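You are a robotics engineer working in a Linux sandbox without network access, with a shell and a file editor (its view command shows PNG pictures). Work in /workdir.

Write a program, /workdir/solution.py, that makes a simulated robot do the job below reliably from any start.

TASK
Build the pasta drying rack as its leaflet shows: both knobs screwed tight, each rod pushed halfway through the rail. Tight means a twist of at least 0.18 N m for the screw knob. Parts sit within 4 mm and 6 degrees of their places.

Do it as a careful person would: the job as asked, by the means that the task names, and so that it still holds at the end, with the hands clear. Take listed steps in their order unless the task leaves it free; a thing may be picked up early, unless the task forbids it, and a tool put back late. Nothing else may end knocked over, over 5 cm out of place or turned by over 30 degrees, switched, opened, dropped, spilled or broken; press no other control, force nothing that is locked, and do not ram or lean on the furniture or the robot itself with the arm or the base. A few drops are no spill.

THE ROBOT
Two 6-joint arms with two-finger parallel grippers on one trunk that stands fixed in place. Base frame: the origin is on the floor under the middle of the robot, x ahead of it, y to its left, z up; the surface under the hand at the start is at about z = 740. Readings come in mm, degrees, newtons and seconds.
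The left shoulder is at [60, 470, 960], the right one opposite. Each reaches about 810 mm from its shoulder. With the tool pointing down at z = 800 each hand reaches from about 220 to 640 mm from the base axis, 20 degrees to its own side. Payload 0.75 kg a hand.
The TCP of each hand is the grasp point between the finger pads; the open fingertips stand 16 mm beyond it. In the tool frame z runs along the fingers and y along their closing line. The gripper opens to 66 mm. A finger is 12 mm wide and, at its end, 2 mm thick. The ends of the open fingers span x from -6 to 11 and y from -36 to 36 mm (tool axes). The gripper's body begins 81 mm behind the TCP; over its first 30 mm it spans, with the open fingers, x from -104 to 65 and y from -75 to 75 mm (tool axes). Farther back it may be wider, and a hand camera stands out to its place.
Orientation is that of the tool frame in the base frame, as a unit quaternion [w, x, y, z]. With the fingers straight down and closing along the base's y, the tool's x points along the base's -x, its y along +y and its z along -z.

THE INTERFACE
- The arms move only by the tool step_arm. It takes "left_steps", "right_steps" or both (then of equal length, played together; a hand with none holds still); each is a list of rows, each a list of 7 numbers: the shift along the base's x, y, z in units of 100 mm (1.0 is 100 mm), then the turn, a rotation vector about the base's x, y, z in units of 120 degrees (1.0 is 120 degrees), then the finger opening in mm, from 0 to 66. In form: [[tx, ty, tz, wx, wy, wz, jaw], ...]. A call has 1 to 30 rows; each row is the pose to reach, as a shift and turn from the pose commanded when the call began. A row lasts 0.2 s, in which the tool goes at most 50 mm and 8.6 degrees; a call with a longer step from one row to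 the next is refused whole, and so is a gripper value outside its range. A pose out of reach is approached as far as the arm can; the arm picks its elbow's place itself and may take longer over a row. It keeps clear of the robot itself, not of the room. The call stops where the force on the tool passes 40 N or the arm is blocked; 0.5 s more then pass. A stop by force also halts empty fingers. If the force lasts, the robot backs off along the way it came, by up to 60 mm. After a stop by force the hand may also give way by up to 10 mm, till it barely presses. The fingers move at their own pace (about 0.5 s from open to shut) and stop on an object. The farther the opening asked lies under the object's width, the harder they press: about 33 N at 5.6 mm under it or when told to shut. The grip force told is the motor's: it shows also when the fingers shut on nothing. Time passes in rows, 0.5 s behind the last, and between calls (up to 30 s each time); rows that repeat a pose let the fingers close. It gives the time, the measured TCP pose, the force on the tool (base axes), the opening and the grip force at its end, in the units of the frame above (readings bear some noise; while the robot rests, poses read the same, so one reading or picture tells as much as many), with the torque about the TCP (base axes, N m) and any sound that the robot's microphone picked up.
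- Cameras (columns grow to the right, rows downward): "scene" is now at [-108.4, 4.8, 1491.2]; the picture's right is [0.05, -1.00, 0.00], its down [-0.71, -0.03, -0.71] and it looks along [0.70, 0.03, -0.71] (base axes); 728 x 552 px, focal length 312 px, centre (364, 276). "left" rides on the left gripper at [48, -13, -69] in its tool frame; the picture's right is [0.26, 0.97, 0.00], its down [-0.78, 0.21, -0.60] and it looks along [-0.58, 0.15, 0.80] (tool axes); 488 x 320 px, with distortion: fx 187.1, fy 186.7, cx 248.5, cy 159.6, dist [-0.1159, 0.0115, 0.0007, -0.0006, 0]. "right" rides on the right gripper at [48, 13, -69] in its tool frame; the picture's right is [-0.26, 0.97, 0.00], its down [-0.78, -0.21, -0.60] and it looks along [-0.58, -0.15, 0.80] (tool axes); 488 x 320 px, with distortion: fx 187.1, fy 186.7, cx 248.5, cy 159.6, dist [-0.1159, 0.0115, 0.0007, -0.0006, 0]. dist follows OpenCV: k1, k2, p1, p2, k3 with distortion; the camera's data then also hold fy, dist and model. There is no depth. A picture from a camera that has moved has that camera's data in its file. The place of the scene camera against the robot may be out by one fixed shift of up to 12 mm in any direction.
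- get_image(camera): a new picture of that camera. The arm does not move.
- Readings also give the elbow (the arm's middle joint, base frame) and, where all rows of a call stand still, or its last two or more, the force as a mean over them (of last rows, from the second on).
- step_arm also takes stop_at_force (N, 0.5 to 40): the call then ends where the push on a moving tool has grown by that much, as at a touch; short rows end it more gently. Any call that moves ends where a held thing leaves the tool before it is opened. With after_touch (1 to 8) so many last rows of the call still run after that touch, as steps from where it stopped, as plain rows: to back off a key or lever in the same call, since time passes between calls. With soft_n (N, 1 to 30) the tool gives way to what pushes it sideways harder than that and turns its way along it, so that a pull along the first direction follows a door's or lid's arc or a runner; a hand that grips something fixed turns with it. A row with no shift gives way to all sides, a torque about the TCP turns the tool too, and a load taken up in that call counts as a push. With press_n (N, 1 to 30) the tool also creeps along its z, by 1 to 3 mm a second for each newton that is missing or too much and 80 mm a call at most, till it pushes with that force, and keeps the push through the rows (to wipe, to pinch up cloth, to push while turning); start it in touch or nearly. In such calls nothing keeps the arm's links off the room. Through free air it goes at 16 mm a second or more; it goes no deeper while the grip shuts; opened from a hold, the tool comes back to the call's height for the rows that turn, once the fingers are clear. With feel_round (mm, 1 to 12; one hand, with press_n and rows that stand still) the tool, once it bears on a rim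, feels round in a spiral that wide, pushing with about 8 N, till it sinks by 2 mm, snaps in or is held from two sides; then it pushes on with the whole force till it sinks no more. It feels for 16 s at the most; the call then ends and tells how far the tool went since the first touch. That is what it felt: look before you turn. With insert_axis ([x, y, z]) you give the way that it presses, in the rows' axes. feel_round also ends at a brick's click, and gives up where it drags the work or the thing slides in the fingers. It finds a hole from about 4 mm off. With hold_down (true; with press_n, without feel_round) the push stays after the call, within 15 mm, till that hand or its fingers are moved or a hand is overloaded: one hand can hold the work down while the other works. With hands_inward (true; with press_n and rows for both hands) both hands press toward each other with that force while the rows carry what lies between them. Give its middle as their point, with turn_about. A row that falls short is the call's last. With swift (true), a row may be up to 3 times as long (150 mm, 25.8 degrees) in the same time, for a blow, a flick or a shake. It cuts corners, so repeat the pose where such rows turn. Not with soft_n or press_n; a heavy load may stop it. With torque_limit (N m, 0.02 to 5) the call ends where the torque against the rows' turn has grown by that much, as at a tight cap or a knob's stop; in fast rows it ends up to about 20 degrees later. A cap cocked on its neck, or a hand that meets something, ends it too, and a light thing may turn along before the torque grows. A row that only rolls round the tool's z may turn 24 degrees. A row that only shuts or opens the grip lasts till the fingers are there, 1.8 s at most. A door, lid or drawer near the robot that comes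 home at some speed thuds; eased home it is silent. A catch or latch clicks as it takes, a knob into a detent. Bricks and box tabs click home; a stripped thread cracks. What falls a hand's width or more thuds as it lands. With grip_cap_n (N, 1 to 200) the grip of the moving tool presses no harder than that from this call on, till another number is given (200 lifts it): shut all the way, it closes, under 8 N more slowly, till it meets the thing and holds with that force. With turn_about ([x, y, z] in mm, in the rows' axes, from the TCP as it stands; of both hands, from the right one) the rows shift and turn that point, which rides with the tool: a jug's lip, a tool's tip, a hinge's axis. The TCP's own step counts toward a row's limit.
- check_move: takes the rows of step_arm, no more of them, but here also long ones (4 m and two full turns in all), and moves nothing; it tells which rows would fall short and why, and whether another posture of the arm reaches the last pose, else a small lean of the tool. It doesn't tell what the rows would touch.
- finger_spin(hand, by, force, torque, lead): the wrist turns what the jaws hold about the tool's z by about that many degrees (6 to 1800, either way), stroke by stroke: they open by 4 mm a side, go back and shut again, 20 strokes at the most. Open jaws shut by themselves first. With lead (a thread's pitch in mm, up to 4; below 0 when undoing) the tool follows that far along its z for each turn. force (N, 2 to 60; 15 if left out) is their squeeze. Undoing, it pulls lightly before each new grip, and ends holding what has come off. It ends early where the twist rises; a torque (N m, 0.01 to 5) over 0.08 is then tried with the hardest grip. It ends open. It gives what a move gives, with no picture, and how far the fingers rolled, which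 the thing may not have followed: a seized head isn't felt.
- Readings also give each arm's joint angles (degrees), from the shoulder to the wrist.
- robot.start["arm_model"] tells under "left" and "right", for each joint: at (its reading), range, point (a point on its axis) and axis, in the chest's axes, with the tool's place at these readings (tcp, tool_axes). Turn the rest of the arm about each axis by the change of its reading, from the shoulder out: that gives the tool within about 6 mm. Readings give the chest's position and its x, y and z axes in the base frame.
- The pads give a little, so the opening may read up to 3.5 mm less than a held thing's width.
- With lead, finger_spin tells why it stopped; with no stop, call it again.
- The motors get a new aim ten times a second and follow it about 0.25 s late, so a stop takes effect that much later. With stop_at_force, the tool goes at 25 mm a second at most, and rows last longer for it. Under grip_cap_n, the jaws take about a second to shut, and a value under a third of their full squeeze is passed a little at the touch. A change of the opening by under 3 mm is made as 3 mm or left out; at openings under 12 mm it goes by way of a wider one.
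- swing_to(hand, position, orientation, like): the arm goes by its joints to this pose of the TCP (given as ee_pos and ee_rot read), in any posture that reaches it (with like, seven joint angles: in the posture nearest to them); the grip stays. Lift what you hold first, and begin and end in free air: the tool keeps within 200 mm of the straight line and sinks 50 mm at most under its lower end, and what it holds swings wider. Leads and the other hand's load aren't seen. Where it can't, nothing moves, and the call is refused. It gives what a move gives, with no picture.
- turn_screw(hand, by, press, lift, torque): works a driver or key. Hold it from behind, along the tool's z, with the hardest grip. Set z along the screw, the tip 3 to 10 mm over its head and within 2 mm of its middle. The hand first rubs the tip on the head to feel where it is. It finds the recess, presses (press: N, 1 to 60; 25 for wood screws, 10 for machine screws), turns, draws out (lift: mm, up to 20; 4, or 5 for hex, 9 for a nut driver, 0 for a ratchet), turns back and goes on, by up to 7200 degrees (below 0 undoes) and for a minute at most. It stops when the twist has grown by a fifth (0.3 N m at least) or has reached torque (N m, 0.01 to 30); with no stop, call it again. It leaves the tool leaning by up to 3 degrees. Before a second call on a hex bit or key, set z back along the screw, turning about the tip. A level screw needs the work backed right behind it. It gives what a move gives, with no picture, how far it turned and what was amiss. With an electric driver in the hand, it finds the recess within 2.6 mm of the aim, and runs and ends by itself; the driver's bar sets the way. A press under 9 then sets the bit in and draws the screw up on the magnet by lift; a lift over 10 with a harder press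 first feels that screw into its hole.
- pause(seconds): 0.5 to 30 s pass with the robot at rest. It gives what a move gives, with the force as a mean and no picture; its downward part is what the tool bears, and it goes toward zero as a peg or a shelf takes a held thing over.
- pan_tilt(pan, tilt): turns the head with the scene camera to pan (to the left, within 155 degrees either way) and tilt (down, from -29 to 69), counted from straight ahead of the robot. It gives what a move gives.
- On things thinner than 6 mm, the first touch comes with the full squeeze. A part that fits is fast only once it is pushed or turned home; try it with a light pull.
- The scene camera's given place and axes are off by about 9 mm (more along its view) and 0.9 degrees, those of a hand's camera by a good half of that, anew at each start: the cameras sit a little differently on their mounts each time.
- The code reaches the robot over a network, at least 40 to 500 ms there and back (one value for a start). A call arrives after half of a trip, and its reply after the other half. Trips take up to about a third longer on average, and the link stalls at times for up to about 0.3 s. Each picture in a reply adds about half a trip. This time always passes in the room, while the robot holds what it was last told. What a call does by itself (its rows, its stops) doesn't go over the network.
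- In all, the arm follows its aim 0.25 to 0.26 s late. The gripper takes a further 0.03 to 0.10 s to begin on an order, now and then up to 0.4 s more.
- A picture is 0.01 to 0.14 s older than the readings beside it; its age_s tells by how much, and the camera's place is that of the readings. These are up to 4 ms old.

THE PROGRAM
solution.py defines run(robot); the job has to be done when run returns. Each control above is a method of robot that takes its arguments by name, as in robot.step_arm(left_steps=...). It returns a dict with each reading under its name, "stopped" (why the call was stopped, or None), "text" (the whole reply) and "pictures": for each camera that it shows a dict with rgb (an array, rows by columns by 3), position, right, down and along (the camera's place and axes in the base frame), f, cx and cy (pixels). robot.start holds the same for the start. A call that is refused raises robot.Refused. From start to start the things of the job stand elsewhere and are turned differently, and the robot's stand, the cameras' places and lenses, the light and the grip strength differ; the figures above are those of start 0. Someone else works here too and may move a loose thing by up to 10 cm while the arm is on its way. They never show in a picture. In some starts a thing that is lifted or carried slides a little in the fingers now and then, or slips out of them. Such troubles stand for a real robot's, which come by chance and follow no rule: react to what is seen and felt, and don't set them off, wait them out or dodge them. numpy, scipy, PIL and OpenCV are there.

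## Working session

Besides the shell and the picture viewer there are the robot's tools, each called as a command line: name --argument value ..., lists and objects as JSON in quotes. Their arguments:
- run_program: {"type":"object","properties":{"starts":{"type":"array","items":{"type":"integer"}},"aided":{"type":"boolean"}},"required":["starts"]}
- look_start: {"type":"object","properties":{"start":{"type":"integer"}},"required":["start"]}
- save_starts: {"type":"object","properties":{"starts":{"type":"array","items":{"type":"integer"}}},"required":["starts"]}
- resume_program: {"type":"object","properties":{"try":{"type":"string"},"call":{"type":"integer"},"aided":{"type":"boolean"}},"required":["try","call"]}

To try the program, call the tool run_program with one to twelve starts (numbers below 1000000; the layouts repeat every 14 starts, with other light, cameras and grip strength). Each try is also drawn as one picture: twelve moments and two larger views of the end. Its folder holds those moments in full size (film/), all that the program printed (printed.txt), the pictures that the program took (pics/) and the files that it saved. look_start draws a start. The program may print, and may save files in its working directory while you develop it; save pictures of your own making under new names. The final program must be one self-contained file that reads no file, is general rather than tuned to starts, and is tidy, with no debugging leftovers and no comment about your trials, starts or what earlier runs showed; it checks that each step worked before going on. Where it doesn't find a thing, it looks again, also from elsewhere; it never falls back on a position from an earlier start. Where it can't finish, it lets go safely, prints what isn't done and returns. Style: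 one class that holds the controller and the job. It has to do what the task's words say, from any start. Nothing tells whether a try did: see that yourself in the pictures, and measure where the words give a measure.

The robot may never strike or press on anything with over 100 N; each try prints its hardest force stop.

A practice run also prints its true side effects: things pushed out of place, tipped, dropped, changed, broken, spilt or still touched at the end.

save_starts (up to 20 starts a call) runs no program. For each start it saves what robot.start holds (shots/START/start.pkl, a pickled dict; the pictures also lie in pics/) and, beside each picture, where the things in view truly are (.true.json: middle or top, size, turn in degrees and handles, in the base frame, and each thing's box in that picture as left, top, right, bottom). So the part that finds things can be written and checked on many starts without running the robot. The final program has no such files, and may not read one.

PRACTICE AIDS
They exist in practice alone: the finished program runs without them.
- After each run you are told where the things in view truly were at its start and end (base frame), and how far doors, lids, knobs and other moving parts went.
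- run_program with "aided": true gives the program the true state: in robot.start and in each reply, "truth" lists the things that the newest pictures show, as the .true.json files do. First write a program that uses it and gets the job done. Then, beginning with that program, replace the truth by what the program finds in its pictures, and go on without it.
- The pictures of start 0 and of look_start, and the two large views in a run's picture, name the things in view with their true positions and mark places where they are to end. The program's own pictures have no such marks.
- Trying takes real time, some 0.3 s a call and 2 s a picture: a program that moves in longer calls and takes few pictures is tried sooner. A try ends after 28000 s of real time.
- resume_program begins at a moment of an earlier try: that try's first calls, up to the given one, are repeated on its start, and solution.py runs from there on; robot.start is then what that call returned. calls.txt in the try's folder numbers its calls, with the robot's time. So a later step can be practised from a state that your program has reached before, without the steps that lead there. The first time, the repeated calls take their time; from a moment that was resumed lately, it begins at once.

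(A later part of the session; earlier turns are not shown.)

```bash
cd /workdir && cat src/c_move.py src/d_job.py
```

```text
    # ------------------------------------------------------------ moving

    def reach(self, hand, T):
        """The readings at which the tool truly has the pose(s) T; NaN where it can't."""
        stand = self.nodes[hand + " stand"].T @ pose(-SHOULDER[hand])
        true = joint_angles(hand, inv(stand) @ T @ inv(self.nodes[hand].T))
        q = 2 * true - self.true_angles(hand, np.nan_to_num(true))
        within = ((q > JOINT_RANGE[:, 0]) & (q < JOINT_RANGE[:, 1])).all(-1, keepdims=True)
        return np.where(within, q, np.nan)

    def load(self, hand):
        """Balls that cover what a hand holds, in its tool frame."""
        for name in self.parts():
            node = self.nodes[name]
            if node.parent == hand:
                balls = SHAPES[node.kind].balls
                return np.c_[carry(node.T, balls[:, :3]), balls[:, 3]]
        return None

    def arm(self, hand, q=None):
        return self.balls(hand, q, load=self.load(hand)).reshape(-1, 4)

    def obstacles(self, hand, ignore=()):
        names = [n for n in self.parts() if n not in ignore and not (hand and self.nodes[n].parent == hand)]
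        return self.boxes(names) + [box for n, box in self.fixtures.items() if n not in ignore]

    def clearance(self, hand, q, boxes, other=None, opening=None, load=None):
        """The free space round an arm at joint angles q. Its body also stays above low clutter."""
        balls = self.balls(hand, q, opening, load)[..., 5:, :]
        centres, radii = balls[..., :3], balls[..., 3]
        free = centres[..., 2] - TABLE - np.where(radii >= 20, 30, -8)
        for T, half in boxes:
            outside = np.abs((centres - T[:3, 3]) @ T[:3, :3]) - half
            free = np.minimum(free, np.linalg.norm(np.maximum(outside, 0), axis=-1))
        if other is not None:
            squared = (centres**2).sum(-1)[..., None] - 2 * centres @ other[:, :3].T + (other[:, :3]**2).sum(-1)
            free = np.minimum(free, (np.sqrt(np.abs(squared)) - other[:, 3]).min(-1) - 12)
        return (free - radii).min(-1)

    def strain(self, hand, poses, opening, ignore=()):
        """How awkward each of these tool poses is; infinite out of reach or without room."""
        q = self.reach(hand, poses)
        cost, ok = np.full(poses.shape[:-2], np.inf), ~np.isnan(q[..., 0])
        q = q[ok]
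        if len(q):
            boxes = self.obstacles(hand, ignore)
            free = np.concatenate([self.clearance(hand, some, boxes, None, opening)
                                   for some in np.array_split(q, len(q) // 500 + 1)])
            limit = np.minimum(q - JOINT_RANGE[:, 0], JOINT_RANGE[:, 1] - q)
            cost[ok] = np.where(free < -1, np.inf, (np.maximum(1 - limit / [20, 10, 35, 20, 25, 20], 0)**2).sum(1) * 4
                                + (q[:, 3] / 90)**2 + np.maximum(1 - free / 6, 0))
        return cost

    @staticmethod
    def effort(dq):
        """Roughly the seconds that a change of the joint angles takes."""
        return np.linalg.norm(dq * [1, 1, 0.8, 0.9, 0.9, 0.9], axis=-1) / 35

    def route(self, hand, goal, ignore=()):
        """A path of joint angles to the goal that keeps clear of everything, or None."""
        start = self.q[hand]
        scene = (self.obstacles(hand, ignore), self.arm(OTHER[hand]), self.jaw[hand] or None, self.load(hand))
        ends = self.clearance(hand, np.array([start, goal]), *scene)
        options = [np.array([start, goal])]
        for size in self.rng.uniform(0.1, 1, 400)**1.5:
            at = [[0.5], [0, 1], [0.2, 0.8], [0], [1]][self.rng.integers(5)]
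            lift = np.array([0, -35, -12, 0, 0, 0]) * self.rng.uniform(0.3, 1.3, 6)
            via = start + np.outer(at, goal - start)
            via += size * (lift + self.rng.normal(size=via.shape) * [14, 8, 14, 12, 15, 15])
            options.append(np.vstack([start, np.clip(via, *JOINT_RANGE.T), goal]))
        for corners in sorted(options, key=lambda c: self.effort(np.diff(c, axis=0)).sum()):
            path = np.vstack([np.linspace(a, b, int(self.effort(b - a) / 0.07) + 2)[1:]
                              for a, b in zip(corners, corners[1:])])
            gone = np.cumsum(self.effort(np.diff(path, axis=0, prepend=start[None])))
            need = np.minimum(25, np.minimum(ends[0] + 25 * gone, ends[1] + 25 * (gone[-1] - gone))) - 4
            if all((self.clearance(hand, path[k], *scene) >= need[k]).all()
                   for k in (np.s_[::4], np.s_[:])):
                return path
        return None

    def lag(self, hand, q, heading):
        """How far the soft joints rest from their aim, having last moved in these directions."""
        load = loads(hand, q)
        return (SAG * load - (2 * heading - 1) * (FRICTION + LOAD_FRICTION * np.abs(load))
                + self.trim[hand][heading, np.arange(6)])

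    def send(self, hand, poses, **options):
        """Plays commanded poses as rows; tells whether they all ran."""
        while len(poses):
            start = self.aim[hand]
            turns = Rotation.from_matrix(poses[:30, :3, :3] @ start[:3, :3].T).as_rotvec() / DEG
            n = np.r_[np.linalg.norm(turns, axis=1) > 160, True].argmax()
            rows = np.c_[(poses[:n, :3, 3] - start[:3, 3]) / 100, turns[:n] / 120, np.full(n, self.jaw[hand])]
            self.read(self.robot.step_arm(**{hand + "_steps": rows.tolist()}, **options))
            self.aim[hand], poses = poses[n - 1], poses[n:]
            if self.reply["stopped"]:
                self.regain(hand)
                return False
        return True

    def regain(self, hand):
        """Makes the commanded pose known again after the robot has changed it by itself."""
        self.swing(hand, self.q[hand] - self.lag(hand, self.q[hand], self.heading[hand]))

    def drive(self, hand, path, pace=44.0, push=None):
        """Follows joint angles at a pace (mm a row), aiming ahead of the joints' friction.

        A move in touch with something is given a push: the force that the tool is to exert.
        """
        heading, passed, aims = self.heading[hand], self.q[hand], []
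        for q in path:
            turned = np.abs(q - passed) > [0.06, 0.12, 0.15, 0.2, 0.2, 0.2]
            heading, passed = np.where(turned, q > passed, heading), np.where(turned, q, passed)
            aims.append(q - self.lag(hand, q, heading))
            if push is not None:
                F = links(hand, q)
                torque = np.r_[push, DEG * np.cross(F[6, :3, 3], push)] @ joint_twists(hand, F)
                aims[-1] += torque / DEG / 1000 / STIFFNESS
        self.heading[hand] = heading
        aims, wanted = tool_pose(hand, np.array(aims)), tool_pose(hand, np.vstack([self.q[hand], path]))
        rows, last, mark = [], self.aim[hand], 0
        for k, aim in enumerate(aims):
            if k + 1 < len(aims):
                distance, angle = gap(last, aims[k + 1])
                if distance < 46 and angle < 8 and gap(wanted[mark], wanted[k + 2])[0] < pace:
                    continue
            d = twist(inv(last) @ aim)
            n = int(max(np.linalg.norm(d[:3]) / 46, np.linalg.norm(d[3:]) / 8)) + 1
            rows += list(last @ nudge(np.outer(np.arange(1, n + 1) / n, d)))
            last, mark = aim, k + 1
        if not self.send(hand, np.array(rows + [last])):
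            return False
        if push is None:
            self.trim[hand][heading, np.arange(6)] += 0.4 * np.clip(self.q[hand] - path[-1], -1, 1)
        return True

    def travel(self, hand, goal, ignore=()):
        """Goes to joint angles by a free path, sending the other arm home if it is in the way."""
        if np.isnan(goal[0]):
            raise Setback(f"the {hand} arm does not reach")
        crowded = self.clearance(hand, goal, [], self.arm(OTHER[hand]) + [0, 0, 0, 50]) < self.clearance(hand, goal, []).clip(None, 0)
        path = None if crowded else self.route(hand, goal, ignore)
        if path is None:
            self.go_home(OTHER[hand])
            path = self.route(hand, goal, ignore)
        if path is None or not self.drive(hand, path):
            raise Setback(f"the {hand} arm found no free way")

    def go_home(self, hand):
        if np.abs(self.q[hand] - HOME).max() < 4:
            return
        path = self.route(hand, HOME)
        if path is None or not self.drive(hand, path):
            raise Setback(f"the {hand} arm found no free way home")

    def glide(self, hand, goal, pace=10.0, push=None):
        """Moves the tool in a straight line to a true pose."""
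        start = self.where(hand)
        d = twist(inv(start) @ goal)
        n = int(max(np.linalg.norm(d[:3]) / min(pace, 10), np.linalg.norm(d[3:]) / 2)) + 1
        path = self.reach(hand, start @ nudge(np.outer(np.arange(1, n + 1) / n, d)))
        path = path[~np.isnan(path[:, 0])]
        return len(path) > 0 and self.drive(hand, path, pace, push)

    def settle(self, hand, goal, within=(1.0, 1.0, 2.0), tries=4):
        """Corrects the tool's pose till it is so near the goal along the base's axes."""
        for _ in range(tries):
            T = self.where(hand)
            if (np.abs(goal[:3, 3] - T[:3, 3]) < within).all() and gap(T, goal)[1] < 0.8:
                return
            self.glide(hand, goal)

    def set_jaw(self, hand, opening):
        self.jaw[hand] = opening
        self.send(hand, np.array([self.aim[hand]]))

    def roll(self, hand, angle, step=23.5, **options):
        """Rolls the tool about its z, by any angle; returns the twist that it then exerts."""
        n, axis = int(np.ceil(abs(angle) / step)), self.aim[hand][:3, 2]
        rows = np.c_[np.zeros((n, 3)), np.outer(np.arange(1, n + 1) / n, angle * axis / 120), np.full(n, self.jaw[hand])]
        self.read(self.robot.step_arm(**{hand + "_steps": rows.tolist()}, **options))
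        self.aim[hand] = self.aim[hand] @ about(Z, angle)
        self.heading[hand][5] = angle * joint_signs(hand)[5] > 0
        return -axis @ self.reply[hand + "_wrist_torque"]

    def viewpoints(self, hand, points, distance, elevation, margin, weights=1.0, ignore=(), claimed=None):
        """Random free postures for looking at points, and the share of them that each one shows."""
        n, centre = 1500, points.mean(0)
        R = (about(Z, self.rng.uniform(-180, 180, n)) @ about(Y, 90 + self.rng.uniform(*elevation, n))
             @ about(Z, self.rng.uniform(-180, 180, n)))
        sight = about(Y, -self.rng.uniform(8, 28, n))[:, :3, 2] * self.rng.uniform(*distance, (n, 1))
        mount = self.nodes[hand + " camera"].T
        q = self.reach(hand, pose(centre) @ R @ pose(-sight - mount[:3, 3]))
        q = q[~np.isnan(q[:, 0])]
        q = q[np.argsort(self.effort(q - self.q[hand]))][:250]
        q = q[self.clearance(hand, q, self.obstacles(hand), self.arm(OTHER[hand], claimed), OPEN) > margin][:120]
        boxes = self.boxes([n for n in self.parts() if n not in ignore])
        other, shares = self.balls(OTHER[hand]), []
        for T, balls in zip(self.true_links(hand, q)[:, 6] @ mount, self.balls(hand, q, OPEN)):
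            shown = in_picture(self.lens[hand], carry(inv(T), points), 20)
            shown &= ~hidden(points, T[:3, 3], boxes, np.vstack([balls, other]))
            shares.append(np.average(shown, weights=weights * np.ones(len(points))))
        return q, np.array(shares)

    def visit(self, hand, q, scores):
        """Goes to the best of these postures that there is a way to."""
        for k in np.argsort(-scores)[:4]:
            path = self.route(hand, q[k])
            if path is not None:
                return self.drive(hand, path)
        return False

    # ------------------------------------------------------------ getting to know the scene

    def wake_up(self):
        """Lifts both hands and takes them out of the head camera's way."""
        for hand in HANDS:
            self.aim[hand] = tool_pose(hand, self.q[hand])
            rise = np.linspace(0, max(1, 1080 - self.aim[hand][2, 3]), 5)[1:]
            self.send(hand, pose(np.outer(rise, Z)) @ self.aim[hand])
        for hand in HANDS:
            self.swing(hand, HOME)
        self.read(self.robot.pan_tilt(pan=4, tilt=50))

    def swing(self, hand, q):
        """Goes by the joints to a posture; afterwards the commanded pose is known exactly."""
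        T = tool_pose(hand, q)
        *xyz, w = Rotation.from_matrix(T[:3, :3]).as_quat().tolist()
        self.read(self.robot.swing_to(hand=hand, position=T[:3, 3].tolist(), orientation=[w, *xyz],
                                      like=np.insert(q, 2, 0).tolist()))
        self.aim[hand] = tool_pose(hand, self.q[hand]) if self.reply["stopped"] else T

    def enter(self, kind, views, lies):
        """Searches pictures, the last one the newest, for the parts of a kind that are still missing."""
        missing = [n for n in (f"{kind} {k + 1}" for k in range(SHAPES[kind].count)) if n not in self.parts()]
        for name, T in zip(missing, self.search(kind, views, len(missing), lies) if missing else []):
            if kind == "base" and name in self.nodes:
                T = min(T @ turns(Z, 2), key=lambda option: gap(option, self.nodes[name].T)[1])
            level = 0.5 if kind == "rod" else 0.05
            fit = self.fit(views[-1], kind, T, self.resting(T, 3, level), self.boxes(self.parts(), 1.5))
            clear = fit.share > 0.6 and fit.matched >= 20
            self.add(name, None, T, self.resting(T, 20 if clear else 5, level), kind)
            if clear:
                self.fuse(name, "shot", inv(views[-1].T) @ fit.about, fit.information, fit.gradient)
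                views[-1].T = self.where("shot")

    def forget(self, names):
        for name in names:
            self.nodes[name].kind = None
            self.tight.discard(name)

    def find(self, views, ways):
        """Searches for missing parts, lying in so many ways, till no more turn up."""
        known = self.parts()
        for kind, shape in SHAPES.items():
            self.enter(kind, views, shape.lies[:ways])
            if kind == "rod" and self.parts("rod") and not self.seats:
                self.place_rest()
        if self.parts() != known:
            self.find(views, ways)

    def fence(self):
        """Shuts off the room beside and behind the parts, where the wall and other things stand."""
        points = np.vstack([[[500, 480, 0]]] + [carry(self.where(n), SHAPES[self.nodes[n].kind].inside) for n in self.parts()])
        self.fixtures["wall"] = (pose((400, points[:, 1].max() + 290, 1200)), np.array([900, 200, 500]))
        for y in (-500, 500):
            far = points[points[:, 1] * y > -25000, 0].max(initial=600)
            self.fixtures[f"back {y}"] = (pose((far + 255, y, TABLE)), np.array([200, 500, 290]))

    def place_rest(self):
        """Enters the bars of the rest that the rods lie on."""
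        rods = np.array([self.where(n) for n in self.parts("rod")])
        yaw = np.angle(((rods[:, 0, 0] + 1j * rods[:, 1, 0])**2).sum(), deg=True) / 2
        T = pose([*rods[:, :2, 3].mean(0), TABLE], yaw * Z)
        for s in (-1, 1):
            self.fixtures[f"rest, comb {s}"] = (T @ pose((70 * s, 0, 9)), np.array([7, 110, 9]))
            self.fixtures[f"rest, side {s}"] = (T @ pose((0, 108 * s, 4)), np.array([76, 3, 4]))

    def tour(self, hand, points, weights, distance, stops, visited, play={}):
        """Looks at points from postures that differ much, which also calibrates the arm."""
        views = []
        for _ in range(stops):
            q, shares = self.viewpoints(hand, points, distance, (40, 90), 35, weights)
            novelty = np.min([self.effort(q - old) for old in visited], 0)
            if self.visit(hand, q, shares + 0.2 * np.minimum(novelty, 2.5) - 0.03 * self.effort(q - self.q[hand])):
                visited.append(self.q[hand])
                views.append(self.look(hand, None, play))
        return views

    def scan(self):
        """Looks over the table with all cameras, forgets parts that are gone and finds missing ones."""
        views = [self.look("scene")]
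        if not self.nodes.get("base 1"):
            self.enter("base", views, SHAPES["base"].lies)
        for hand in HANDS:
            self.go_home(OTHER[hand])
            self.look(hand, [])
            self.fixtures["unknown"] = (pose((600, 0, TABLE)), np.array([400, 1000, 250]))
            table = lattice(np.arange(300, 750, 80), SIDE[hand] * np.arange(80, 500, 80), [TABLE + 20])
            base = [carry(self.where(n), SHAPES["base"].inside) + 15 * Z for n in self.parts("base")]
            points = np.vstack([table] + 2 * base)
            views += self.tour(hand, points, 1.0, (380, 520), 2, self.visited[hand])
            self.go_home(hand)
            del self.fixtures["unknown"]
        views = views[1:] + [self.look("scene")]
        fits = {n: [view.fits[n] for view in views if n in view.fits] for n in self.parts()}
        self.forget([n for n in fits if not any(fit.seen for fit in fits[n])
                     and (n in self.suspects or any(fit.wrong > 0.2 and fit.shown > 20 for fit in fits[n]))])
        self.suspects = set()
        self.find(views, 1)
        self.find(views, 3)
        self.fence()

    def survey(self):
        """Finds all the parts, and calibrates arms and cameras on them."""
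        self.fence()
        self.scan()
        for hand in HANDS if self.parts("base") else ():
            points = carry(self.where("base 1"), SHAPES["base"].inside) + 15 * Z
            self.tour(hand, points, 1.0, (220, 340), 3, self.visited[hand])
            self.go_home(hand)
```

```bash
cd /workdir && cat src/e_base.py src/f_hand.py
```

```text
    # ------------------------------------------------------------ making room for the work

    def room(self, ignore):
        """A function that tells how far places on the table (x + iy) are from anything on it."""
        cells = lattice(np.arange(100, 900, 4), np.arange(-500, 600, 4), [TABLE + 5])
        taken = np.zeros(len(cells), bool)
        for T, half in self.obstacles(None, ignore):
            local = np.abs((cells - T[:3, 3]) @ T[:3, :3])
            taken |= (local < half + 2 + 200 * (np.abs(T[2, :3]) > 0.9)).all(1)
        field = 4 * cv2.distanceTransform((~taken).reshape(275, 200).astype(np.uint8), cv2.DIST_L2, 5)
        return lambda z: field[np.clip((z.imag + 502) // 4, 0, 274).astype(int),
                               np.clip((z.real - 98) // 4, 0, 199).astype(int)]

    def drag_plans(self, ignore):
        """Ways to drag the base to where both arms can work, the best first.

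        A stroke moves one socket; the base follows like a trailer. Each plan is a cost and a list
        of strokes, and each stroke is the socket and the poses (centre, direction) it leads through.
        """
        room, T = self.room(ignore), self.where("base 1")
        posts = np.array([complex(*self.where(n)[:2, 3]) for n in self.loose("post")])
        discs = np.array([-100, -50, 0, 50, 100, 145 + 45j, 145 - 45j, -145 + 45j, -145 - 45j])
        radii = np.array([58] * 5 + [12] * 4)
        ends = np.repeat([-1, 1], 16)[:, None]
        pull = np.tile(np.exp(2j * np.pi * (np.arange(16) + 1e-4) / 16), 2)[:, None]
        bend = ends * pull.imag / (SOCKET_X + TRAIL)
        spin = np.exp(1j * bend * np.arange(20, 221, 20))
        shift = (pull.real / (1j * bend) + ends * TRAIL) * (spin - 1)

        def space(z, u):
            return (room(z[..., None] + u[..., None] * discs) - radii).min(-1)

        def unfit(z, u):
            skew = np.angle(-u * u, deg=True) / 2 - BENCH_SKEW
            return (((z - BENCH).real / 20)**2 + ((z - BENCH).imag / 25)**2 + (skew / 7)**2
                    + (np.maximum(35 - space(z, u), 0) / 15)**2)

        z, u = np.array([complex(*T[:2, 3])]), np.array([complex(*T[:2, 0])])
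        cost, trails, plans = np.zeros(1), [[]], [(unfit(z, u)[0], [])]
        for _ in range(6):
            zs, us = z[:, None, None] + u[:, None, None] * shift, u[:, None, None] * spin
            free = space(zs, us) > np.minimum(space(z, u) - 3, 14)[:, None, None]
            sockets = np.concatenate([zs[..., :1] * 0 + (z[:, None, None] + u[:, None, None] * ends * SOCKET_X),
                                      zs + us * ends * SOCKET_X], -1)
            roomy = (np.abs(sockets[..., None] - posts) > 90).all(-1)
            near = [np.cumprod(roomy & (np.abs(sockets - complex(*SHOULDER[h][:2])) < 700), -1) for h in HANDS]
            options = np.argwhere(np.cumprod(free, -1) * np.maximum(*near)[..., 1:])
            i, j, k = options.T
            spent = cost[i] + 2 + (k + 1) * (0.05 + 0.15 * np.maximum(-ends * pull.real, 0)[j, 0])
            z, u = zs[i, j, k], us[i, j, k]
            total = spent + unfit(z, u)
            order = np.argsort(total)
            cell = z.real // 16 + 100 * (z.imag // 16) + 1e4 * (np.angle(u * u, deg=True) // 14)
            first = np.sort(np.unique(cell[order], return_index=True)[1])
            keep = order[np.r_[first[:300], self.rng.permutation(first[300:])[:900]].astype(int)]
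            trails = [trails[a] + [(ends[b, 0], zs[a, b, :c + 1].copy(), us[a, b, :c + 1].copy())]
                      for a, b, c in options[keep]]
            plans += zip(total[keep], trails[:60])
            z, u, cost = z[keep], u[keep], spent[keep]
            if not len(keep) or cost.min() + 2 > min(plan[0] for plan in plans):
                break
        return sorted(plans, key=lambda plan: plan[0])

    # ------------------------------------------------------------ handling parts

    def choose(self, name, hands, hold, places, stand_off, place_costs=0.0):
        """The best hand, grip and place for taking a part to one of these places, or None."""
        options, tools = [], self.where(name) @ hold.grips
        for hand in hands:
            pick = 1 + tools[:, 2, 2] + sum(self.strain(hand, tools @ pose(-back * Z), hold.opening) for back in (0, 40))
            good = np.argsort(pick)[:np.isfinite(pick).sum()]
            good = np.r_[good[:15], self.rng.permutation(good[15:])[:45]]
            ends = places[:, None] @ hold.grips[good]
            total = pick[good] + np.reshape(place_costs, (-1, 1))
            total = total + sum(self.strain(hand, T, hold.opening, [name]) for T in (ends, pose(stand_off) @ ends))
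            if np.isfinite(total).any():
                place, k = np.unravel_index(total.argmin(), total.shape)
                options.append(SimpleNamespace(cost=total.min(), name=name, hand=hand, hold=hold,
                                               grip=hold.grips[good[k]], place=place))
        return cheapest(options)

    def landmarks(self, name):
        """The parts that fix the camera's pose, and last the one that is looked for."""
        return [n for n in self.parts() if n != name and self.nodes[n].kind in ("base", "rail", "post")
                and self.nodes[n].parent not in HANDS] + [name]

    def sight(self, hand, name, slack):
        """Looks at a part that the hand is near, and which may have been shifted by about so much."""
        play = self.resting(self.where(name), slack, spin=slack * (3 if name.startswith("post") else 1))
        if not self.look(hand, self.landmarks(name), {name: play}).fits[name].seen:
            self.suspects.add(name)
            raise Setback(f"the {name} is not where it was")

    def take(self, plan):
        """Closes the hand on a part, after two looks at it from near by; returns the grip made."""
        name, hand = plan.name, plan.hand

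        def goal(back):
            T = self.where(name) @ plan.grip
            tips = carry(T, lattice((-6, 11), (-plan.hold.opening / 2, plan.hold.opening / 2), [16]))
            return pose(max(TABLE + 0.5 - tips[:, 2].min(), 0) * Z) @ T @ pose(-back * Z)

        self.jaw[hand] = OPEN
        hovers = np.array([goal(back) for back in (80, 60, 40)])
        self.travel(hand, self.reach(hand, hovers[(self.strain(hand, hovers, OPEN) + [0, 1, 2]).argmin()]))
        self.sight(hand, name, 3)
        self.jaw[hand] = plan.hold.opening
        self.glide(hand, goal(32), 20)
        self.sight(hand, name, 2)
        self.glide(hand, goal(16))
        self.settle(hand, goal(16), (1.2, 1.2, 4))
        if not self.glide(hand, goal(0), 6):
            raise Setback(f"the hand met something on its way to the {name}")
        self.settle(hand, goal(0), (1.5, 1.5, 2))
        self.set_jaw(hand, 0)
        if not self.grips(hand, plan.hold):
            self.suspects.add(name)
            raise Setback(f"the hand missed the {name}")
        return plan.grip @ nudge(twist(inv(self.where(name) @ plan.grip) @ self.where(hand)) * [1, 0, 1, 0, 1, 0])

    def grips(self, hand, hold):
        return abs(self.opening[hand] - hold.width + 1) < 4

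    def grasp(self, plan):
        """Takes a part, which from now on goes with the hand."""
        self.add(plan.name, plan.hand, inv(self.take(plan)), np.zeros(6), self.nodes[plan.name].kind)
        slot = self.nodes[plan.name].slot
        self.P[slot, slot] = self.slip(plan.name, 1.5)

    def fetch(self, plan):
        """Takes a part and lifts it."""
        self.grasp(plan)
        self.glide(plan.hand, pose(15 * Z) @ self.where(plan.hand), 6)
        self.glide(plan.hand, pose(35 * Z) @ self.where(plan.hand), 15)
        self.check_grip(plan.name, [plan.hand])

    def slip(self, name, size):
        """Covariance of a part's slip between the pads."""
        A = adjoint(inv(self.nodes[name].T) @ pose(PAD))
        return A @ np.diag(np.square(np.array([1, 0.2, 1, 0.4, 1.5, 0.4]) * size)) @ A.T

    def check_grip(self, name, cameras):
        """Sees how a part now sits in the fingers; returns the other parts that were seen, too."""
        node, seen, missed = self.nodes[name], set(), False
        if self.opening[node.parent] < 2.5:
            raise Setback(f"the {name} has slipped out")
        for camera in cameras:
            view = self.look(camera, self.landmarks(name), {name: self.slip(name, 2.5)})
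            if not view.fits[name].seen:
                view.fits.update(self.track(view, [name], {name: self.slip(name, 7)}))
            seen |= {n for n, fit in view.fits.items() if fit.seen}
            missed |= view.fits[name].wrong > 0.25
        if name not in seen and (missed or len(cameras) > 1):
            raise Setback(f"the {name} has shifted in the fingers")
        return seen

    def let_go(self, hand, opening, back=45):
        self.set_jaw(hand, opening)
        self.glide(hand, self.where(hand) @ pose(-20 * Z), 7)
        self.glide(hand, self.where(hand) @ pose((20 - back) * Z), 15)

    def set_down(self, name, place):
        """Stands the held part on the table."""
        node = self.nodes[name]
        hand = node.parent

        def goal(height):
            return pose(height * Z) @ place @ inv(node.T)

        self.travel(hand, self.reach(hand, goal(45)))
        self.look(hand, self.landmarks(name), {name: self.slip(name, 3)})
        self.glide(hand, goal(10))
        self.glide(hand, goal(-1.5), 4, push=-1.0 * Z)
        T = pose([*self.where(name)[:2, 3] - place[:2, 3], 0]) @ place
        self.add(name, None, T, self.resting(T, 2), node.kind)
        self.let_go(hand, min(max(self.opening[hand] + 22, 36), OPEN), 60)
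        self.sight(hand, name, 1)

    def free_places(self, name, wish, lie):
        """Free places on the table for a part, and their costs, of which wish gives a share."""
        kind, room, n = self.nodes[name].kind, self.room([name]), 3000
        spots = self.rng.uniform([240, -450, TABLE], [620, 450, TABLE], (n, 3))
        yaws, spins = self.rng.uniform(-180, 180, (2, n, 1))
        places = pose(spots, yaws * Z) @ lie @ pose(turn=spins * SHAPES[kind].axis)
        free = room(carry(places, SHAPES[kind].inside) @ [1, 1j, 0]).min(1)
        way = np.linalg.norm(spots - self.where(name)[:3, 3], axis=1)
        costs = wish(places) + 2 * np.maximum(1 - free / 90, 0) + way / 600 + 100 * (free < 25)
        best = np.argsort(costs)[:120]
        return places[best], costs[best]

    def relocate(self, name, wish):
        """Moves a part to a free spot of the table; wish gives a cost for each place."""
        shape = SHAPES[self.nodes[name].kind]
        for lie in shape.stands:
            places, costs = self.free_places(name, wish, lie)
            plan = cheapest(self.choose(name, HANDS, hold, places, 45 * Z, costs) for hold in shape.holds)
            if plan:
                self.fetch(plan)
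                return self.set_down(name, places[plan.place])
        raise Setback(f"the {name} is out of reach")

    def put_down(self, name):
        """Puts a held part on the table, wherever the hand can."""
        node = self.nodes[name]
        hand = node.parent
        for lie in SHAPES[node.kind].stands + SHAPES[node.kind].lies:
            places, costs = self.free_places(name, lambda places: self.within_reach([hand], places), lie)
            costs += sum(self.strain(hand, pose(height * Z) @ places @ inv(node.T), OPEN) for height in (6, 45))
            if np.isfinite(costs).any():
                return self.set_down(name, places[costs.argmin()])
        raise Setback(f"there is no place for the {name}")

    @staticmethod
    def within_reach(hands, places):
        """A cost for places, by how far they lie from the best ground of all these hands."""
        return np.max([((np.linalg.norm(places[:, :2, 3] - SHOULDER[h][:2], axis=1) - 450) / 90)**2 for h in hands], 0)

    def drag(self, end, centres, directions):
        """Drags the base through these poses by one socket; tells whether a hand can do that."""
        hold, rack, options = SHAPES["base"].holds[0], ["base 1"] + self.mounted(), []
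        track = pose(np.c_[centres.real, centres.imag, np.full(len(centres), TABLE)],
                     np.outer(np.angle(directions, deg=True), Z))
        grips = pose(end * SOCKET_X * X) @ hold.grips
        for hand in HANDS:
            tools = self.where("base 1") @ grips
            cost = 1 + tools[:, 2, 2] + sum(self.strain(hand, tools @ pose(-back * Z), hold.opening) for back in (0, 40))
            cost = cost + 2 * self.strain(hand, track[:, None] @ grips, hold.opening, rack).max(0)
            cost[np.abs(np.diff(self.reach(hand, track[:, None] @ grips), axis=0)).max((0, 2), initial=0) > 40] = np.inf
            options.append(SimpleNamespace(cost=cost.min(), name="base 1", hand=hand, hold=hold, grip=grips[cost.argmin()]))
        plan = cheapest(options)
        if plan.cost == np.inf:
            return False
        hand, grip = plan.hand, self.take(plan)
        path = self.reach(hand, track @ grip)
        self.drive(hand, path[~np.isnan(path[:, 0])], 12, push=0 * Z)
        d = twist(self.where(hand) @ inv(grip))
        T = pose([d[0], d[1], TABLE], d[5] * Z)
        self.add("base 1", None, T, self.resting(T, 5), "base")
        self.let_go(hand, hold.opening, 70)
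        self.look("scene", self.landmarks("base 1"))
        self.sight(hand, "base 1", 1)
        return True

    def move_base(self):
        """Drags the base a stroke nearer to where both arms can work, or moves a knob out of its way."""
        rack, knobs = ["base 1"] + self.mounted(), self.loose("knob")
        plans, bold = self.drag_plans(rack), self.drag_plans(rack + knobs)
        if bold[0][0] + 3 < plans[0][0]:
            swept = np.concatenate([np.ravel(z + u * np.linspace(-110, 110, 6)[:, None]) for _, z, u in bold[0][1]]
                                   + [[complex(*self.where("base 1")[:2, 3])]])

            def distance(places):
                return np.abs(places[:, 0, 3, None] + 1j * places[:, 1, 3, None] - swept).min(1)

            name = min(knobs, key=lambda n: distance(self.where(n)[None])[0])
            return self.relocate(name, lambda places: np.minimum(*(self.within_reach([h], places) for h in HANDS))
                                 + np.maximum(140 - distance(places), 0) / 10)
        for _, strokes in plans[:60]:
            if not strokes:
                break
            if self.drag(*strokes[0]):
                return
        self.bench = self.where("base 1")
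```

```bash
cd /workdir && cat src/g_build.py src/z_run.py; cat dev/build.py; ls dev; cat dev/harness.py 2>/dev/null
```

```text
    # ------------------------------------------------------------ putting parts together

    def watch(self, hand, points, claimed, way):
        """Posts a hand where its camera shows points from another side than the working hand's does."""
        q, shares = self.viewpoints(hand, points, (130, 240), (20, 65), 25, claimed=claimed)
        if len(q):
            centre = points.mean(0)
            own = unit(self.where(OTHER[hand] + " camera")[:3, 3] - centre)
            sights = (self.true_links(hand, q)[:, 6] @ self.nodes[hand + " camera"].T)[:, :3, 3] - centre
            across = np.abs(unit(sights) @ unit(np.cross(own, way)))
            near = -np.linalg.norm(sights, axis=1) / 300
            self.visit(hand, q, 2 * shares + across + near - 0.1 * self.effort(q - self.q[hand]))

    def offset(self, name):
        """How far a part is from its seat, as a twist in the seat's frame."""
        seat = self.seats[name]
        return twist(inv(self.where(seat.host) @ seat.T) @ self.where(name))

    def shortfall(self, name):
        """How far a part still has to go along its way; a rod can also have gone too far."""
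        left = -self.offset(name)[:3] @ self.seats[name].way
        return abs(left) if name.startswith("rod") else left

    def aim_at(self, name, left):
        """The tool pose that brings the held part so far short of its seat."""
        seat = self.seats[name]
        return self.where(seat.host) @ seat.T @ pose(-left * seat.way) @ inv(self.nodes[name].T)

    def advance(self, name, left, pace, push=None):
        """Moves the held part to so far short of its seat; returns how far short it is seen to be."""
        hand = self.nodes[name].parent
        self.glide(hand, self.aim_at(name, left), pace, push)
        seen = self.check_grip(name, [hand, OTHER[hand]])
        log("   offset", self.offset(name), "sd", np.sqrt(np.diag(self.doubt(name, self.seats[name].host))).round(2).tolist())
        return self.shortfall(name) if self.seats[name].host in seen else np.inf

    def observe(self, name):
        """Posts the free hand so that it sees the held part go into its seat."""
        seat, hand = self.seats[name], self.nodes[name].parent
        poses = [self.aim_at(name, left) for left in np.linspace(0, seat.depth + 30, 3)]
        claimed = self.reach(hand, np.array(poses + [poses[0] @ pose(-50 * Z)]))
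        T = self.where(seat.host) @ seat.T
        self.watch(OTHER[hand], carry(T, seat.mouth), claimed[~np.isnan(claimed[:, 0])], T[:3, :3] @ seat.way)

    def insert(self, plan, **seat):
        """Fetches a part and slides it into a seat.

        The seat is a pose T on a host; the part gets there along a way (in its own frame), by a
        depth. The mouth holds points that show how it meets the host.
        """
        name, hand, depth = plan.name, plan.hand, seat["depth"]
        self.seats[name] = SimpleNamespace(hold=plan.hold, **seat)
        self.fetch(plan)
        self.travel(hand, self.reach(hand, self.aim_at(name, depth + 30)))
        self.check_grip(name, [hand])
        for attempt in range(6):
            if attempt % 2 == 0:
                self.observe(name)
            self.advance(name, depth + 16, 10)
            if self.advance(name, depth + 5, 6) < np.inf and self.advance(name, depth - 7, 3, 0 * Z) < depth - 3:
                if all(self.advance(name, left, 6, 0 * Z) < left + 5 for left in range(int(depth) - 30, 10, -45)):
                    if self.push_home(name):
                        return
            self.glide(hand, self.aim_at(name, depth + 30), 6, 0 * Z)
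        raise Setback(f"the {name} does not go in")

    def push_home(self, name):
        """Takes the held part the rest of its way and lets go of it; tells whether it got there."""
        seat, node = self.seats[name], self.nodes[name]
        hand = node.parent
        if not any(self.advance(name, -beyond, 5, 0 * Z) < 1.5 for beyond in ((0, 0, 0) if node.kind == "rod" else (4, 8, 12))):
            return False
        self.glide(hand, self.where(hand), 5, 0 * Z)
        self.add(name, seat.host, self.relative(name, seat.host)[0], np.ones(6), node.kind)
        self.let_go(hand, seat.hold.opening, 50)
        if not any([self.look(camera, self.landmarks(name)).fits[name].seen for camera in (hand, OTHER[hand])]):
            self.suspects.add(name)
            raise Setback(f"the {name} did not stay in its place")
        log("   final", self.offset(name))
        return True

    def reseat(self, name):
        """Takes a part that sits short of its seat, or beyond it, and slides it there."""
        seat = self.seats[name]
        plan = self.choose(name, HANDS, seat.hold, (self.where(seat.host) @ seat.T)[None], 0 * Z)
        if plan is None:
            raise Setback(f"the {name} is out of place and out of reach")
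        self.grasp(plan)
        self.observe(name)
        if not self.push_home(name):
            raise Setback(f"the {name} does not go home")

    def set_post(self):
        taken = [np.sign(self.seats[n].T[0, 3]) for n in self.mounted("post")]
        seats = np.concatenate([pose((s * SOCKET_X, 0, SOCKET_FLOOR)) @ turns(Z, 4) for s in (-1, 1) if s not in taken])
        places, depth = self.where("base 1") @ seats, COLLAR_TOP - SOCKET_FLOOR
        plan = cheapest(self.choose(n, HANDS, SHAPES["post"].holds[0], places, (depth + 30) * Z, -places[:, 1, 3] / 100)
                        for n in self.loose("post"))
        if plan is None:
            name = min(self.loose("post"), key=lambda n: self.within_reach(["right"], self.where(n)[None])[0])
            return self.relocate(name, lambda places: self.within_reach(["right"], places))
        self.insert(plan, host="base 1", T=seats[plan.place], way=-Z, depth=depth,
                    mouth=lattice((-25, 25), (-25, 25), (depth + 2, depth + 40)))

    def set_rail(self):
        a, b = sorted((carry(self.nodes[n].T, STUD_TOP * Z[None])[0] for n in self.parts("post")), key=lambda p: p[0])
        middle = [*(a + b)[:2] / 2, SOCKET_FLOOR + POST_HEIGHT + RAIL_HEIGHT / 2]
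        seats = pose(middle, np.arctan2(b[1] - a[1], b[0] - a[0]) / DEG * Z) @ turns(Z, 2)
        depth = STUD_TOP - POST_HEIGHT
        plan = self.choose("rail 1", HANDS, SHAPES["rail"].holds[0], self.where("base 1") @ seats, (depth + 30) * Z)
        if plan is None:
            return self.relocate("rail 1", lambda places: self.within_reach(["right"], places))
        self.insert(plan, host="base 1", T=seats[plan.place], way=-Z, depth=depth,
                    mouth=lattice((-150, -110, 110, 150), (-25, 25), (-30, depth + 15)))

    def set_knob(self):
        """Puts a knob on a free stud, as far as it goes without turning."""
        taken = [self.nodes[n].parent for n in self.mounted("knob")]
        seats = [(n, pose((KNOB_SEAT + THREAD) * Z) @ T) for n in self.parts("post") if n not in taken for T in turns(Z, 12)]
        places, depth = np.array([self.where(n) @ T for n, T in seats]), STUD_TOP - KNOB_SEAT - THREAD
        plan = cheapest(self.choose(n, HANDS, SHAPES["knob"].holds[0], places, (depth + 30) * Z) for n in self.loose("knob"))
        if plan is None:
            return self.relocate(self.loose("knob")[0], lambda places: self.within_reach(HANDS, places))
        host, T = seats[plan.place]
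        self.insert(plan, host=host, T=T, way=-Z, depth=depth, mouth=lattice((-18, 18), (-18, 18), (-3, 14)))

    def tighten(self, name):
        """Screws a knob down in long strokes of the wrist, then twists it till the fingers slip."""
        hold, host = SHAPES["knob"].holds[0], self.nodes[name].parent
        upright = hold.grips[hold.grips[:, 2, 2] < -0.999]
        height = np.clip(self.nodes[name].T[2, 3] - KNOB_SEAT, 0, THREAD)

        def goal(grip, above=0):
            return self.where(host) @ pose((KNOB_SEAT + height + above) * Z) @ grip

        hand = min(HANDS, key=lambda h: self.strain(h, goal(upright), 44, [name]).min())
        wound = np.abs(self.reach(hand, goal(upright, 40))[:, 5] - SIDE[hand] * STROKE / 2)
        grip = upright[np.nan_to_num(wound, nan=999).argmin()]
        self.go_home(OTHER[hand])
        self.jaw[hand] = hold.opening
        self.travel(hand, self.reach(hand, goal(grip, 40)))
        self.sight(hand, name, 0.5)
        self.glide(hand, goal(grip, 20))
        self.glide(hand, goal(grip), 6)
        snug = False
        for _ in range(14):
            self.settle(hand, goal(grip), (1.2, 1.2, 2))
            self.set_jaw(hand, 0)
            if not self.grips(hand, hold):
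                break
            if snug:
                torque = max(self.roll(hand, 12, 4) for _ in range(2))
                log("   torque", torque, self.opening[hand], twist(inv(goal(grip)) @ self.where(hand)))
                if torque > TIGHT:
                    self.tight.add(name)
                    break
            else:
                snug = self.roll(hand, STROKE, torque_limit=0.2) > 0.15 or self.reply["stopped"]
                height = 0 if snug else max(height - STROKE / 360, 0)
                log("   stroke", self.reply["time"], self.reply[hand + "_wrist_torque"], self.opening[hand], twist(inv(goal(grip)) @ self.where(hand)))
            if self.reply["stopped"]:
                self.regain(hand)
            self.set_jaw(hand, 44)
            self.roll(hand, twist(inv(self.where(hand)) @ goal(grip) @ about(Z, STROKE / 2))[5] - STROKE / 2)
        self.add(name, host, pose((KNOB_SEAT + height) * Z), [0.3, 0.3, 2, 0.3, 0.3, 0.1], "knob")
        self.let_go(hand, hold.opening, 50)
        self.sight(hand, name, 0.5)
        log("   final", twist(self.nodes[name].T))
        if name not in self.tight:
            raise Setback(f"the {name} does not get tight")

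    def set_rod(self):
        """Pushes a rod halfway through the rail, filling the holes from right to left."""
        rail, depth, rolls = self.where("rail 1"), ROD_HALF + 13, np.arange(-15, 16, 5)
        front = about(Z, -90 * np.sign(rail[1, 0]))
        taken = [round((inv(front) @ self.seats[n].T)[1, 3] / HOLE_PITCH) for n in self.mounted("rod")]
        hole = min(k for k in range(-3, 4) if k not in taken)
        seats, plans = front @ pose(hole * HOLE_PITCH * Y) @ about(X, rolls), []
        for name in self.loose("rod"):
            for hold, flip in zip(SHAPES["rod"].holds, turns(Z, 2)):
                plans.append(self.choose(name, ["left"], hold, rail @ seats @ flip, -(depth + 30) * (rail @ front)[:3, 0],
                                         0.3 * (rolls / 15)**2 + self.where(name)[1, 3] / 60))
                if plans[-1]:
                    plans[-1].flip = flip
        plan = cheapest(plans)
        if plan is None:
            return self.relocate(self.loose("rod")[0], lambda places: self.within_reach(["left"], places) + 4 * places[:, 1, 0]**2)
        self.insert(plan, host="rail 1", T=seats[plan.place] @ plan.flip, way=plan.flip[:3, 0], depth=depth,
                    mouth=carry(plan.flip, lattice((-70, -40, -13, 40), (-15, 15), [0])))

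    # ------------------------------------------------------------ the job

    def withdraw(self, hand):
        """Gets a hand out of whatever it was at, puts down what it holds, and takes it home."""
        self.regain(hand)
        held = [n for n in self.parts() if self.nodes[n].parent == hand]
        if held and self.opening[hand] > 2.5:
            seat = self.seats.get(held[0])
            if seat and np.linalg.norm(self.offset(held[0])[:3]) < seat.depth + 25:
                self.glide(hand, self.aim_at(held[0], seat.depth + 30), 6, 0 * Z)
            self.put_down(held[0])
        elif self.clearance(hand, self.q[hand], self.obstacles(hand)) < 25 or self.jaw[hand] == 0:
            self.forget(held)
            self.let_go(hand, min(self.opening[hand] + 14, OPEN) if self.jaw[hand] == 0 else self.jaw[hand], 50)
        self.jaw[hand] = OPEN
        self.go_home(hand)

    def recover(self):
        for hand in sorted(HANDS, key=lambda h: self.jaw[h] == 0):
            self.withdraw(hand)
        self.scan()

    def verify(self):
        """Looks the finished rack over from both sides."""
        seen = set()
        points = np.vstack([carry(self.where(n), SHAPES["rod"].inside[::7]) for n in self.parts("rod")])
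        play = {n: np.diag([25, 0.1, 0.1, 0.01, 0.1, 0.1]) for n in self.parts("rod")}
        for hand in HANDS:
            self.go_home(OTHER[hand])
            for view in self.tour(hand, points, 1.0, (200, 300), 2, [HOME], play):
                seen |= {n for n, fit in view.fits.items() if fit.seen}
        log("   verify", {n: self.offset(n).round(1).tolist() for n in self.mounted()}, set(self.parts()) - seen)
        self.suspects = set(self.parts()) - seen
        if self.suspects:
            raise Setback("not seen on the rack: " + ", ".join(sorted(self.suspects)))

    def next_step(self):
        """What there is to do next, by the leaflet's order; None when the rack is built."""
        if "base 1" in self.parts() and np.any(np.array(gap(self.bench, self.where("base 1"))) > [25, 8]):
            return self.move_base
        for name in self.mounted():
            if name.startswith("knob") and name not in self.tight:
                return lambda: self.tighten(name)
            if self.shortfall(name) > 2.5:
                return lambda: self.reseat(name)
        for kind, step in (("post", self.set_post), ("rail", self.set_rail), ("knob", self.set_knob), ("rod", self.set_rod)):
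            if len(self.mounted(kind)) < SHAPES[kind].count:
                return step if self.loose(kind) and "base 1" in self.parts() else self.scan
        return None

    def unfinished(self):
        missing = [f"{shape.count - len(self.mounted(kind))} {kind}(s) not mounted" for kind, shape in SHAPES.items()
                   if kind != "base" and len(self.mounted(kind)) < shape.count]
        return (missing + [f"{n} not tight" for n in self.mounted("knob") if n not in self.tight]
                + [f"{n} out of place" for n in self.mounted() if self.shortfall(n) > 2.5])

    def run(self):
        self.wake_up()
        self.work(self.survey)

    def work(self, step):
        setbacks = 0
        for _ in range(90):
            try:
                step()
                checked, step = step == self.verify, self.next_step()
                if step is None and checked:
                    break
                step = step or self.verify
            except (Setback, self.robot.Refused) as trouble:
                log("SETBACK", trouble)
                print("Setback:", trouble)
                step, setbacks = self.recover, setbacks + 1
                if setbacks > 15:
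                    break
        for hand in HANDS:
            try:
                self.withdraw(hand)
            except (Setback, self.robot.Refused) as trouble:
                print("Setback:", trouble)
        print("Not done: " + ", ".join(self.unfinished()) if self.unfinished() else "The rack is built.")


def run(robot):
    PastaRack(robot).run()
# build.py [exp.py] [checkpoint.pkl]  -> solution.py with dev harness;  build.py final -> clean
import sys,glob,base64,os,re
R=os.path.dirname(os.path.abspath(__file__))+'/..'
src=''.join(open(f).read() for f in sorted(glob.glob(R+'/src/[a-z]_*.py')))
if sys.argv[1:]!=['final']:
    exp=[a for a in sys.argv[1:] if a.endswith('.py')]; ck=[a for a in sys.argv[1:] if a.endswith('.pkl')]
    src+=f"\n_STATE={base64.b64encode(open(ck[0],'rb').read()) if ck else None!r}\n_CALL0={int(re.findall(r'ck_(\d+)',ck[0])[0]) if ck else 0}\n_MARKS='survey move_base set_post set_rail set_knob set_rod tighten reseat relocate recover verify'.split()\n"
    src+=open(R+'/dev/harness.py').read()+(open(exp[0]).read() if exp else '\ndef _main(d): d.run()\n')
open(R+'/solution.py','w').write(src); compile(src,'s','exec')
all0.png
all1.png
ba.py
build.py
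cal.pkl
cal2.pkl
carve.pkl
crop.py
e1.py
e2.py
e3.py
e4.py
e5.py
e6.py
e7.py
e8.py
e9.py
ed.py
fingers.pkl
fr.py
g0.png
g11.png
g7.png
harness.py
kin.py
lg.sh
lib0.py
lib1.py
m.png
m2.png
m3.png
meas.pkl
mont.py
o1
o2
off.py
proto.py
rep.py
rep_11_8.pkl
rep_8_11.pkl
rep_8_7.pkl
rep_9_0.pkl
rep_9_13.pkl
rep_9_3.pkl
rep_9_5.pkl
resume.py
sm.sh
state0.pkl
state11.pkl
state7.pkl
t1.py
t10.py
t11.py
t12.py
t13.py
t14.py
t15.py
t16.py
t17.py
t18.py
t19.py
t2.py
t20.py
t21.py
t22.py
t23.py
t24.py
t25.py
t26.py
t27.py
t28.py
t29.py
t3.py
t30.py
t31.py
t4.py
t5.py
t6.py
t7.py
t8.py
t9.py
tab.py
tab2.py
v.py
vr.py

# ================= dev harness
import pickle as _pk, time as _time, base64 as _b64, traceback as _tb, copy as _copy
np.set_printoptions(suppress=True,linewidth=250,precision=1)
_LOG=open('log.txt','w')
def log(*a):
    print(*a,file=_LOG); _LOG.flush()
class _Robot:
    def __init__(s,r): s.r=r; s.n=_CALL0; s.start=r.start; s.Refused=r.Refused; s.truth=None; s.said=set()
    def __getattr__(s,k):
        f=getattr(s.r,k)
        def g(**kw):
            s.n+=1; r=f(**kw)
            if k=='get_image': s.pic=r['pictures'][kw['camera']]; s.truth=r.get('truth')
            else:
                odd=[l for l in r['text'].split('\n') if not l.startswith(('time','left_','right_','chest','head','left joints','right joints'))]
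                new=[l for l in odd if l not in s.said or 'so far' not in l]; s.said|=set(odd)
                if new: log(f'   #{s.n} {k} TEXT',new)
            return r
        return g
_SKIP=('robot','photos','moves')
class Dev(PastaRack):
    def state(s): return _pk.dumps({k:({a:b for a,b in v.items() if a not in('pictures','truth')} if k=='reply' else v) for k,v in s.__dict__.items() if k not in _SKIP})
    def mark(s,tag):
        log(f'== CHECKPOINT {tag} call {s.robot.n} t={s.reply["time"]}'); open(f'ck_{s.robot.n}.pkl','wb').write(s.state())
    def photo(s,camera):
        st=s.state(); v=super().photo(camera); v.camera=camera; v.n=s.robot.n
        pic=dict(s.robot.pic); pic['rgb']=cv2.imencode('.png',pic['rgb'])[1]
        _pk.dump(dict(camera=camera,state=st,pic=pic,truth=s.robot.truth),open(f'ph_{v.n:03d}.pkl','wb')); return v
    def track(s,view,names,play):
        before={n:s.where(n) for n in names}; T0=view.T
        r=super().track(view,names,play); _pk.dump((view.T,view.balls,r),open(f'fit_{view.n:03d}.pkl','wb'))
        log(f' #{view.n} look {view.camera} dcam',twist(inv(T0)@view.T),' '.join(f"{n.replace(' ','')}:{x.matched}/{x.shown}{'w%d'%(100*x.wrong) if x.wrong>.05 else ''}{('M' if x.moved else '') if x.seen else '!'}"+(f"({gap(before[n],s.where(n))[0]:.1f}mm,{gap(before[n],s.where(n))[1]:.1f}d)" if gap(before[n],s.where(n))[0]>.9 or gap(before[n],s.where(n))[1]>.9 and n[0]!='k' else '') for n,x in r.items() if x.shown and (x.seen or x.shown>14)))
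        return r
    def drive(s,hand,path,*a,**k):
        q0=s.q[hand]; t0=s.reply['time']; r=super().drive(hand,path,*a,**k); q=s.q[hand]
        e=s.where(hand)[:3,3]-s.true_links(hand,path[-1])[6,:3,3]
        s.moves.append((hand,q0,path[-1],q,joint_angles(hand,s.aim[hand]),s.heading[hand].copy(),k.get('push',a[1] if len(a)>1 else None) is None,np.r_[s.reply[hand+'_wrist_force'],s.reply[hand+'_wrist_torque']]))
        log(f' #{s.robot.n} drive {hand} t={s.reply["time"]} ({s.reply["time"]-t0:.1f}) at',s.where(hand)[:3,3],'err',e,'dq',q-path[-1],'F',s.reply[hand+'_wrist_force'],'w',s.opening[hand],'' if r else 'STOPPED')
        return r
    def search(s,kind,views,count,lies):
        t=_time.time(); r=super().search(kind,views,count,lies); log(f' search {kind} {len(r)}/{count} in {_time.time()-t:.1f}s',*[twist(T)[[0,1,2,5]] for T in r]); return r
def _wrap(name):
    f=getattr(PastaRack,name)
    def g(s,*a,**k):
        s.mark(name+' '+' '.join(x for x in a if isinstance(x,str))); return f(s,*a,**k)
    setattr(Dev,name,g)
for _n in _MARKS:
    if hasattr(PastaRack,_n): _wrap(_n)
def run(robot):
    t=_time.time(); r=_Robot(robot)
    if _STATE:
        d=Dev.__new__(Dev); d.__dict__.update(_pk.loads(_b64.b64decode(_STATE))); d.robot=r
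        for h in HANDS:
            if not hasattr(d.lens[h],'mount'): d.lens[h].mount=inv(tool_pose(h,d.q[h]))@camera_pose(r.get_image(camera=h)['pictures'][h])
    else: d=Dev(r)
    d.moves=[]
    try: _main(d)
    except Exception: log(_tb.format_exc()); print(_tb.format_exc()[-600:])
    d.mark('end'); _pk.dump(d.moves,open('moves.pkl','wb'))
    for n in d.parts(): log(n,twist(d.where(n)))
    print('real',round(_time.time()-t),'cpu',round(_time.process_time()))
```

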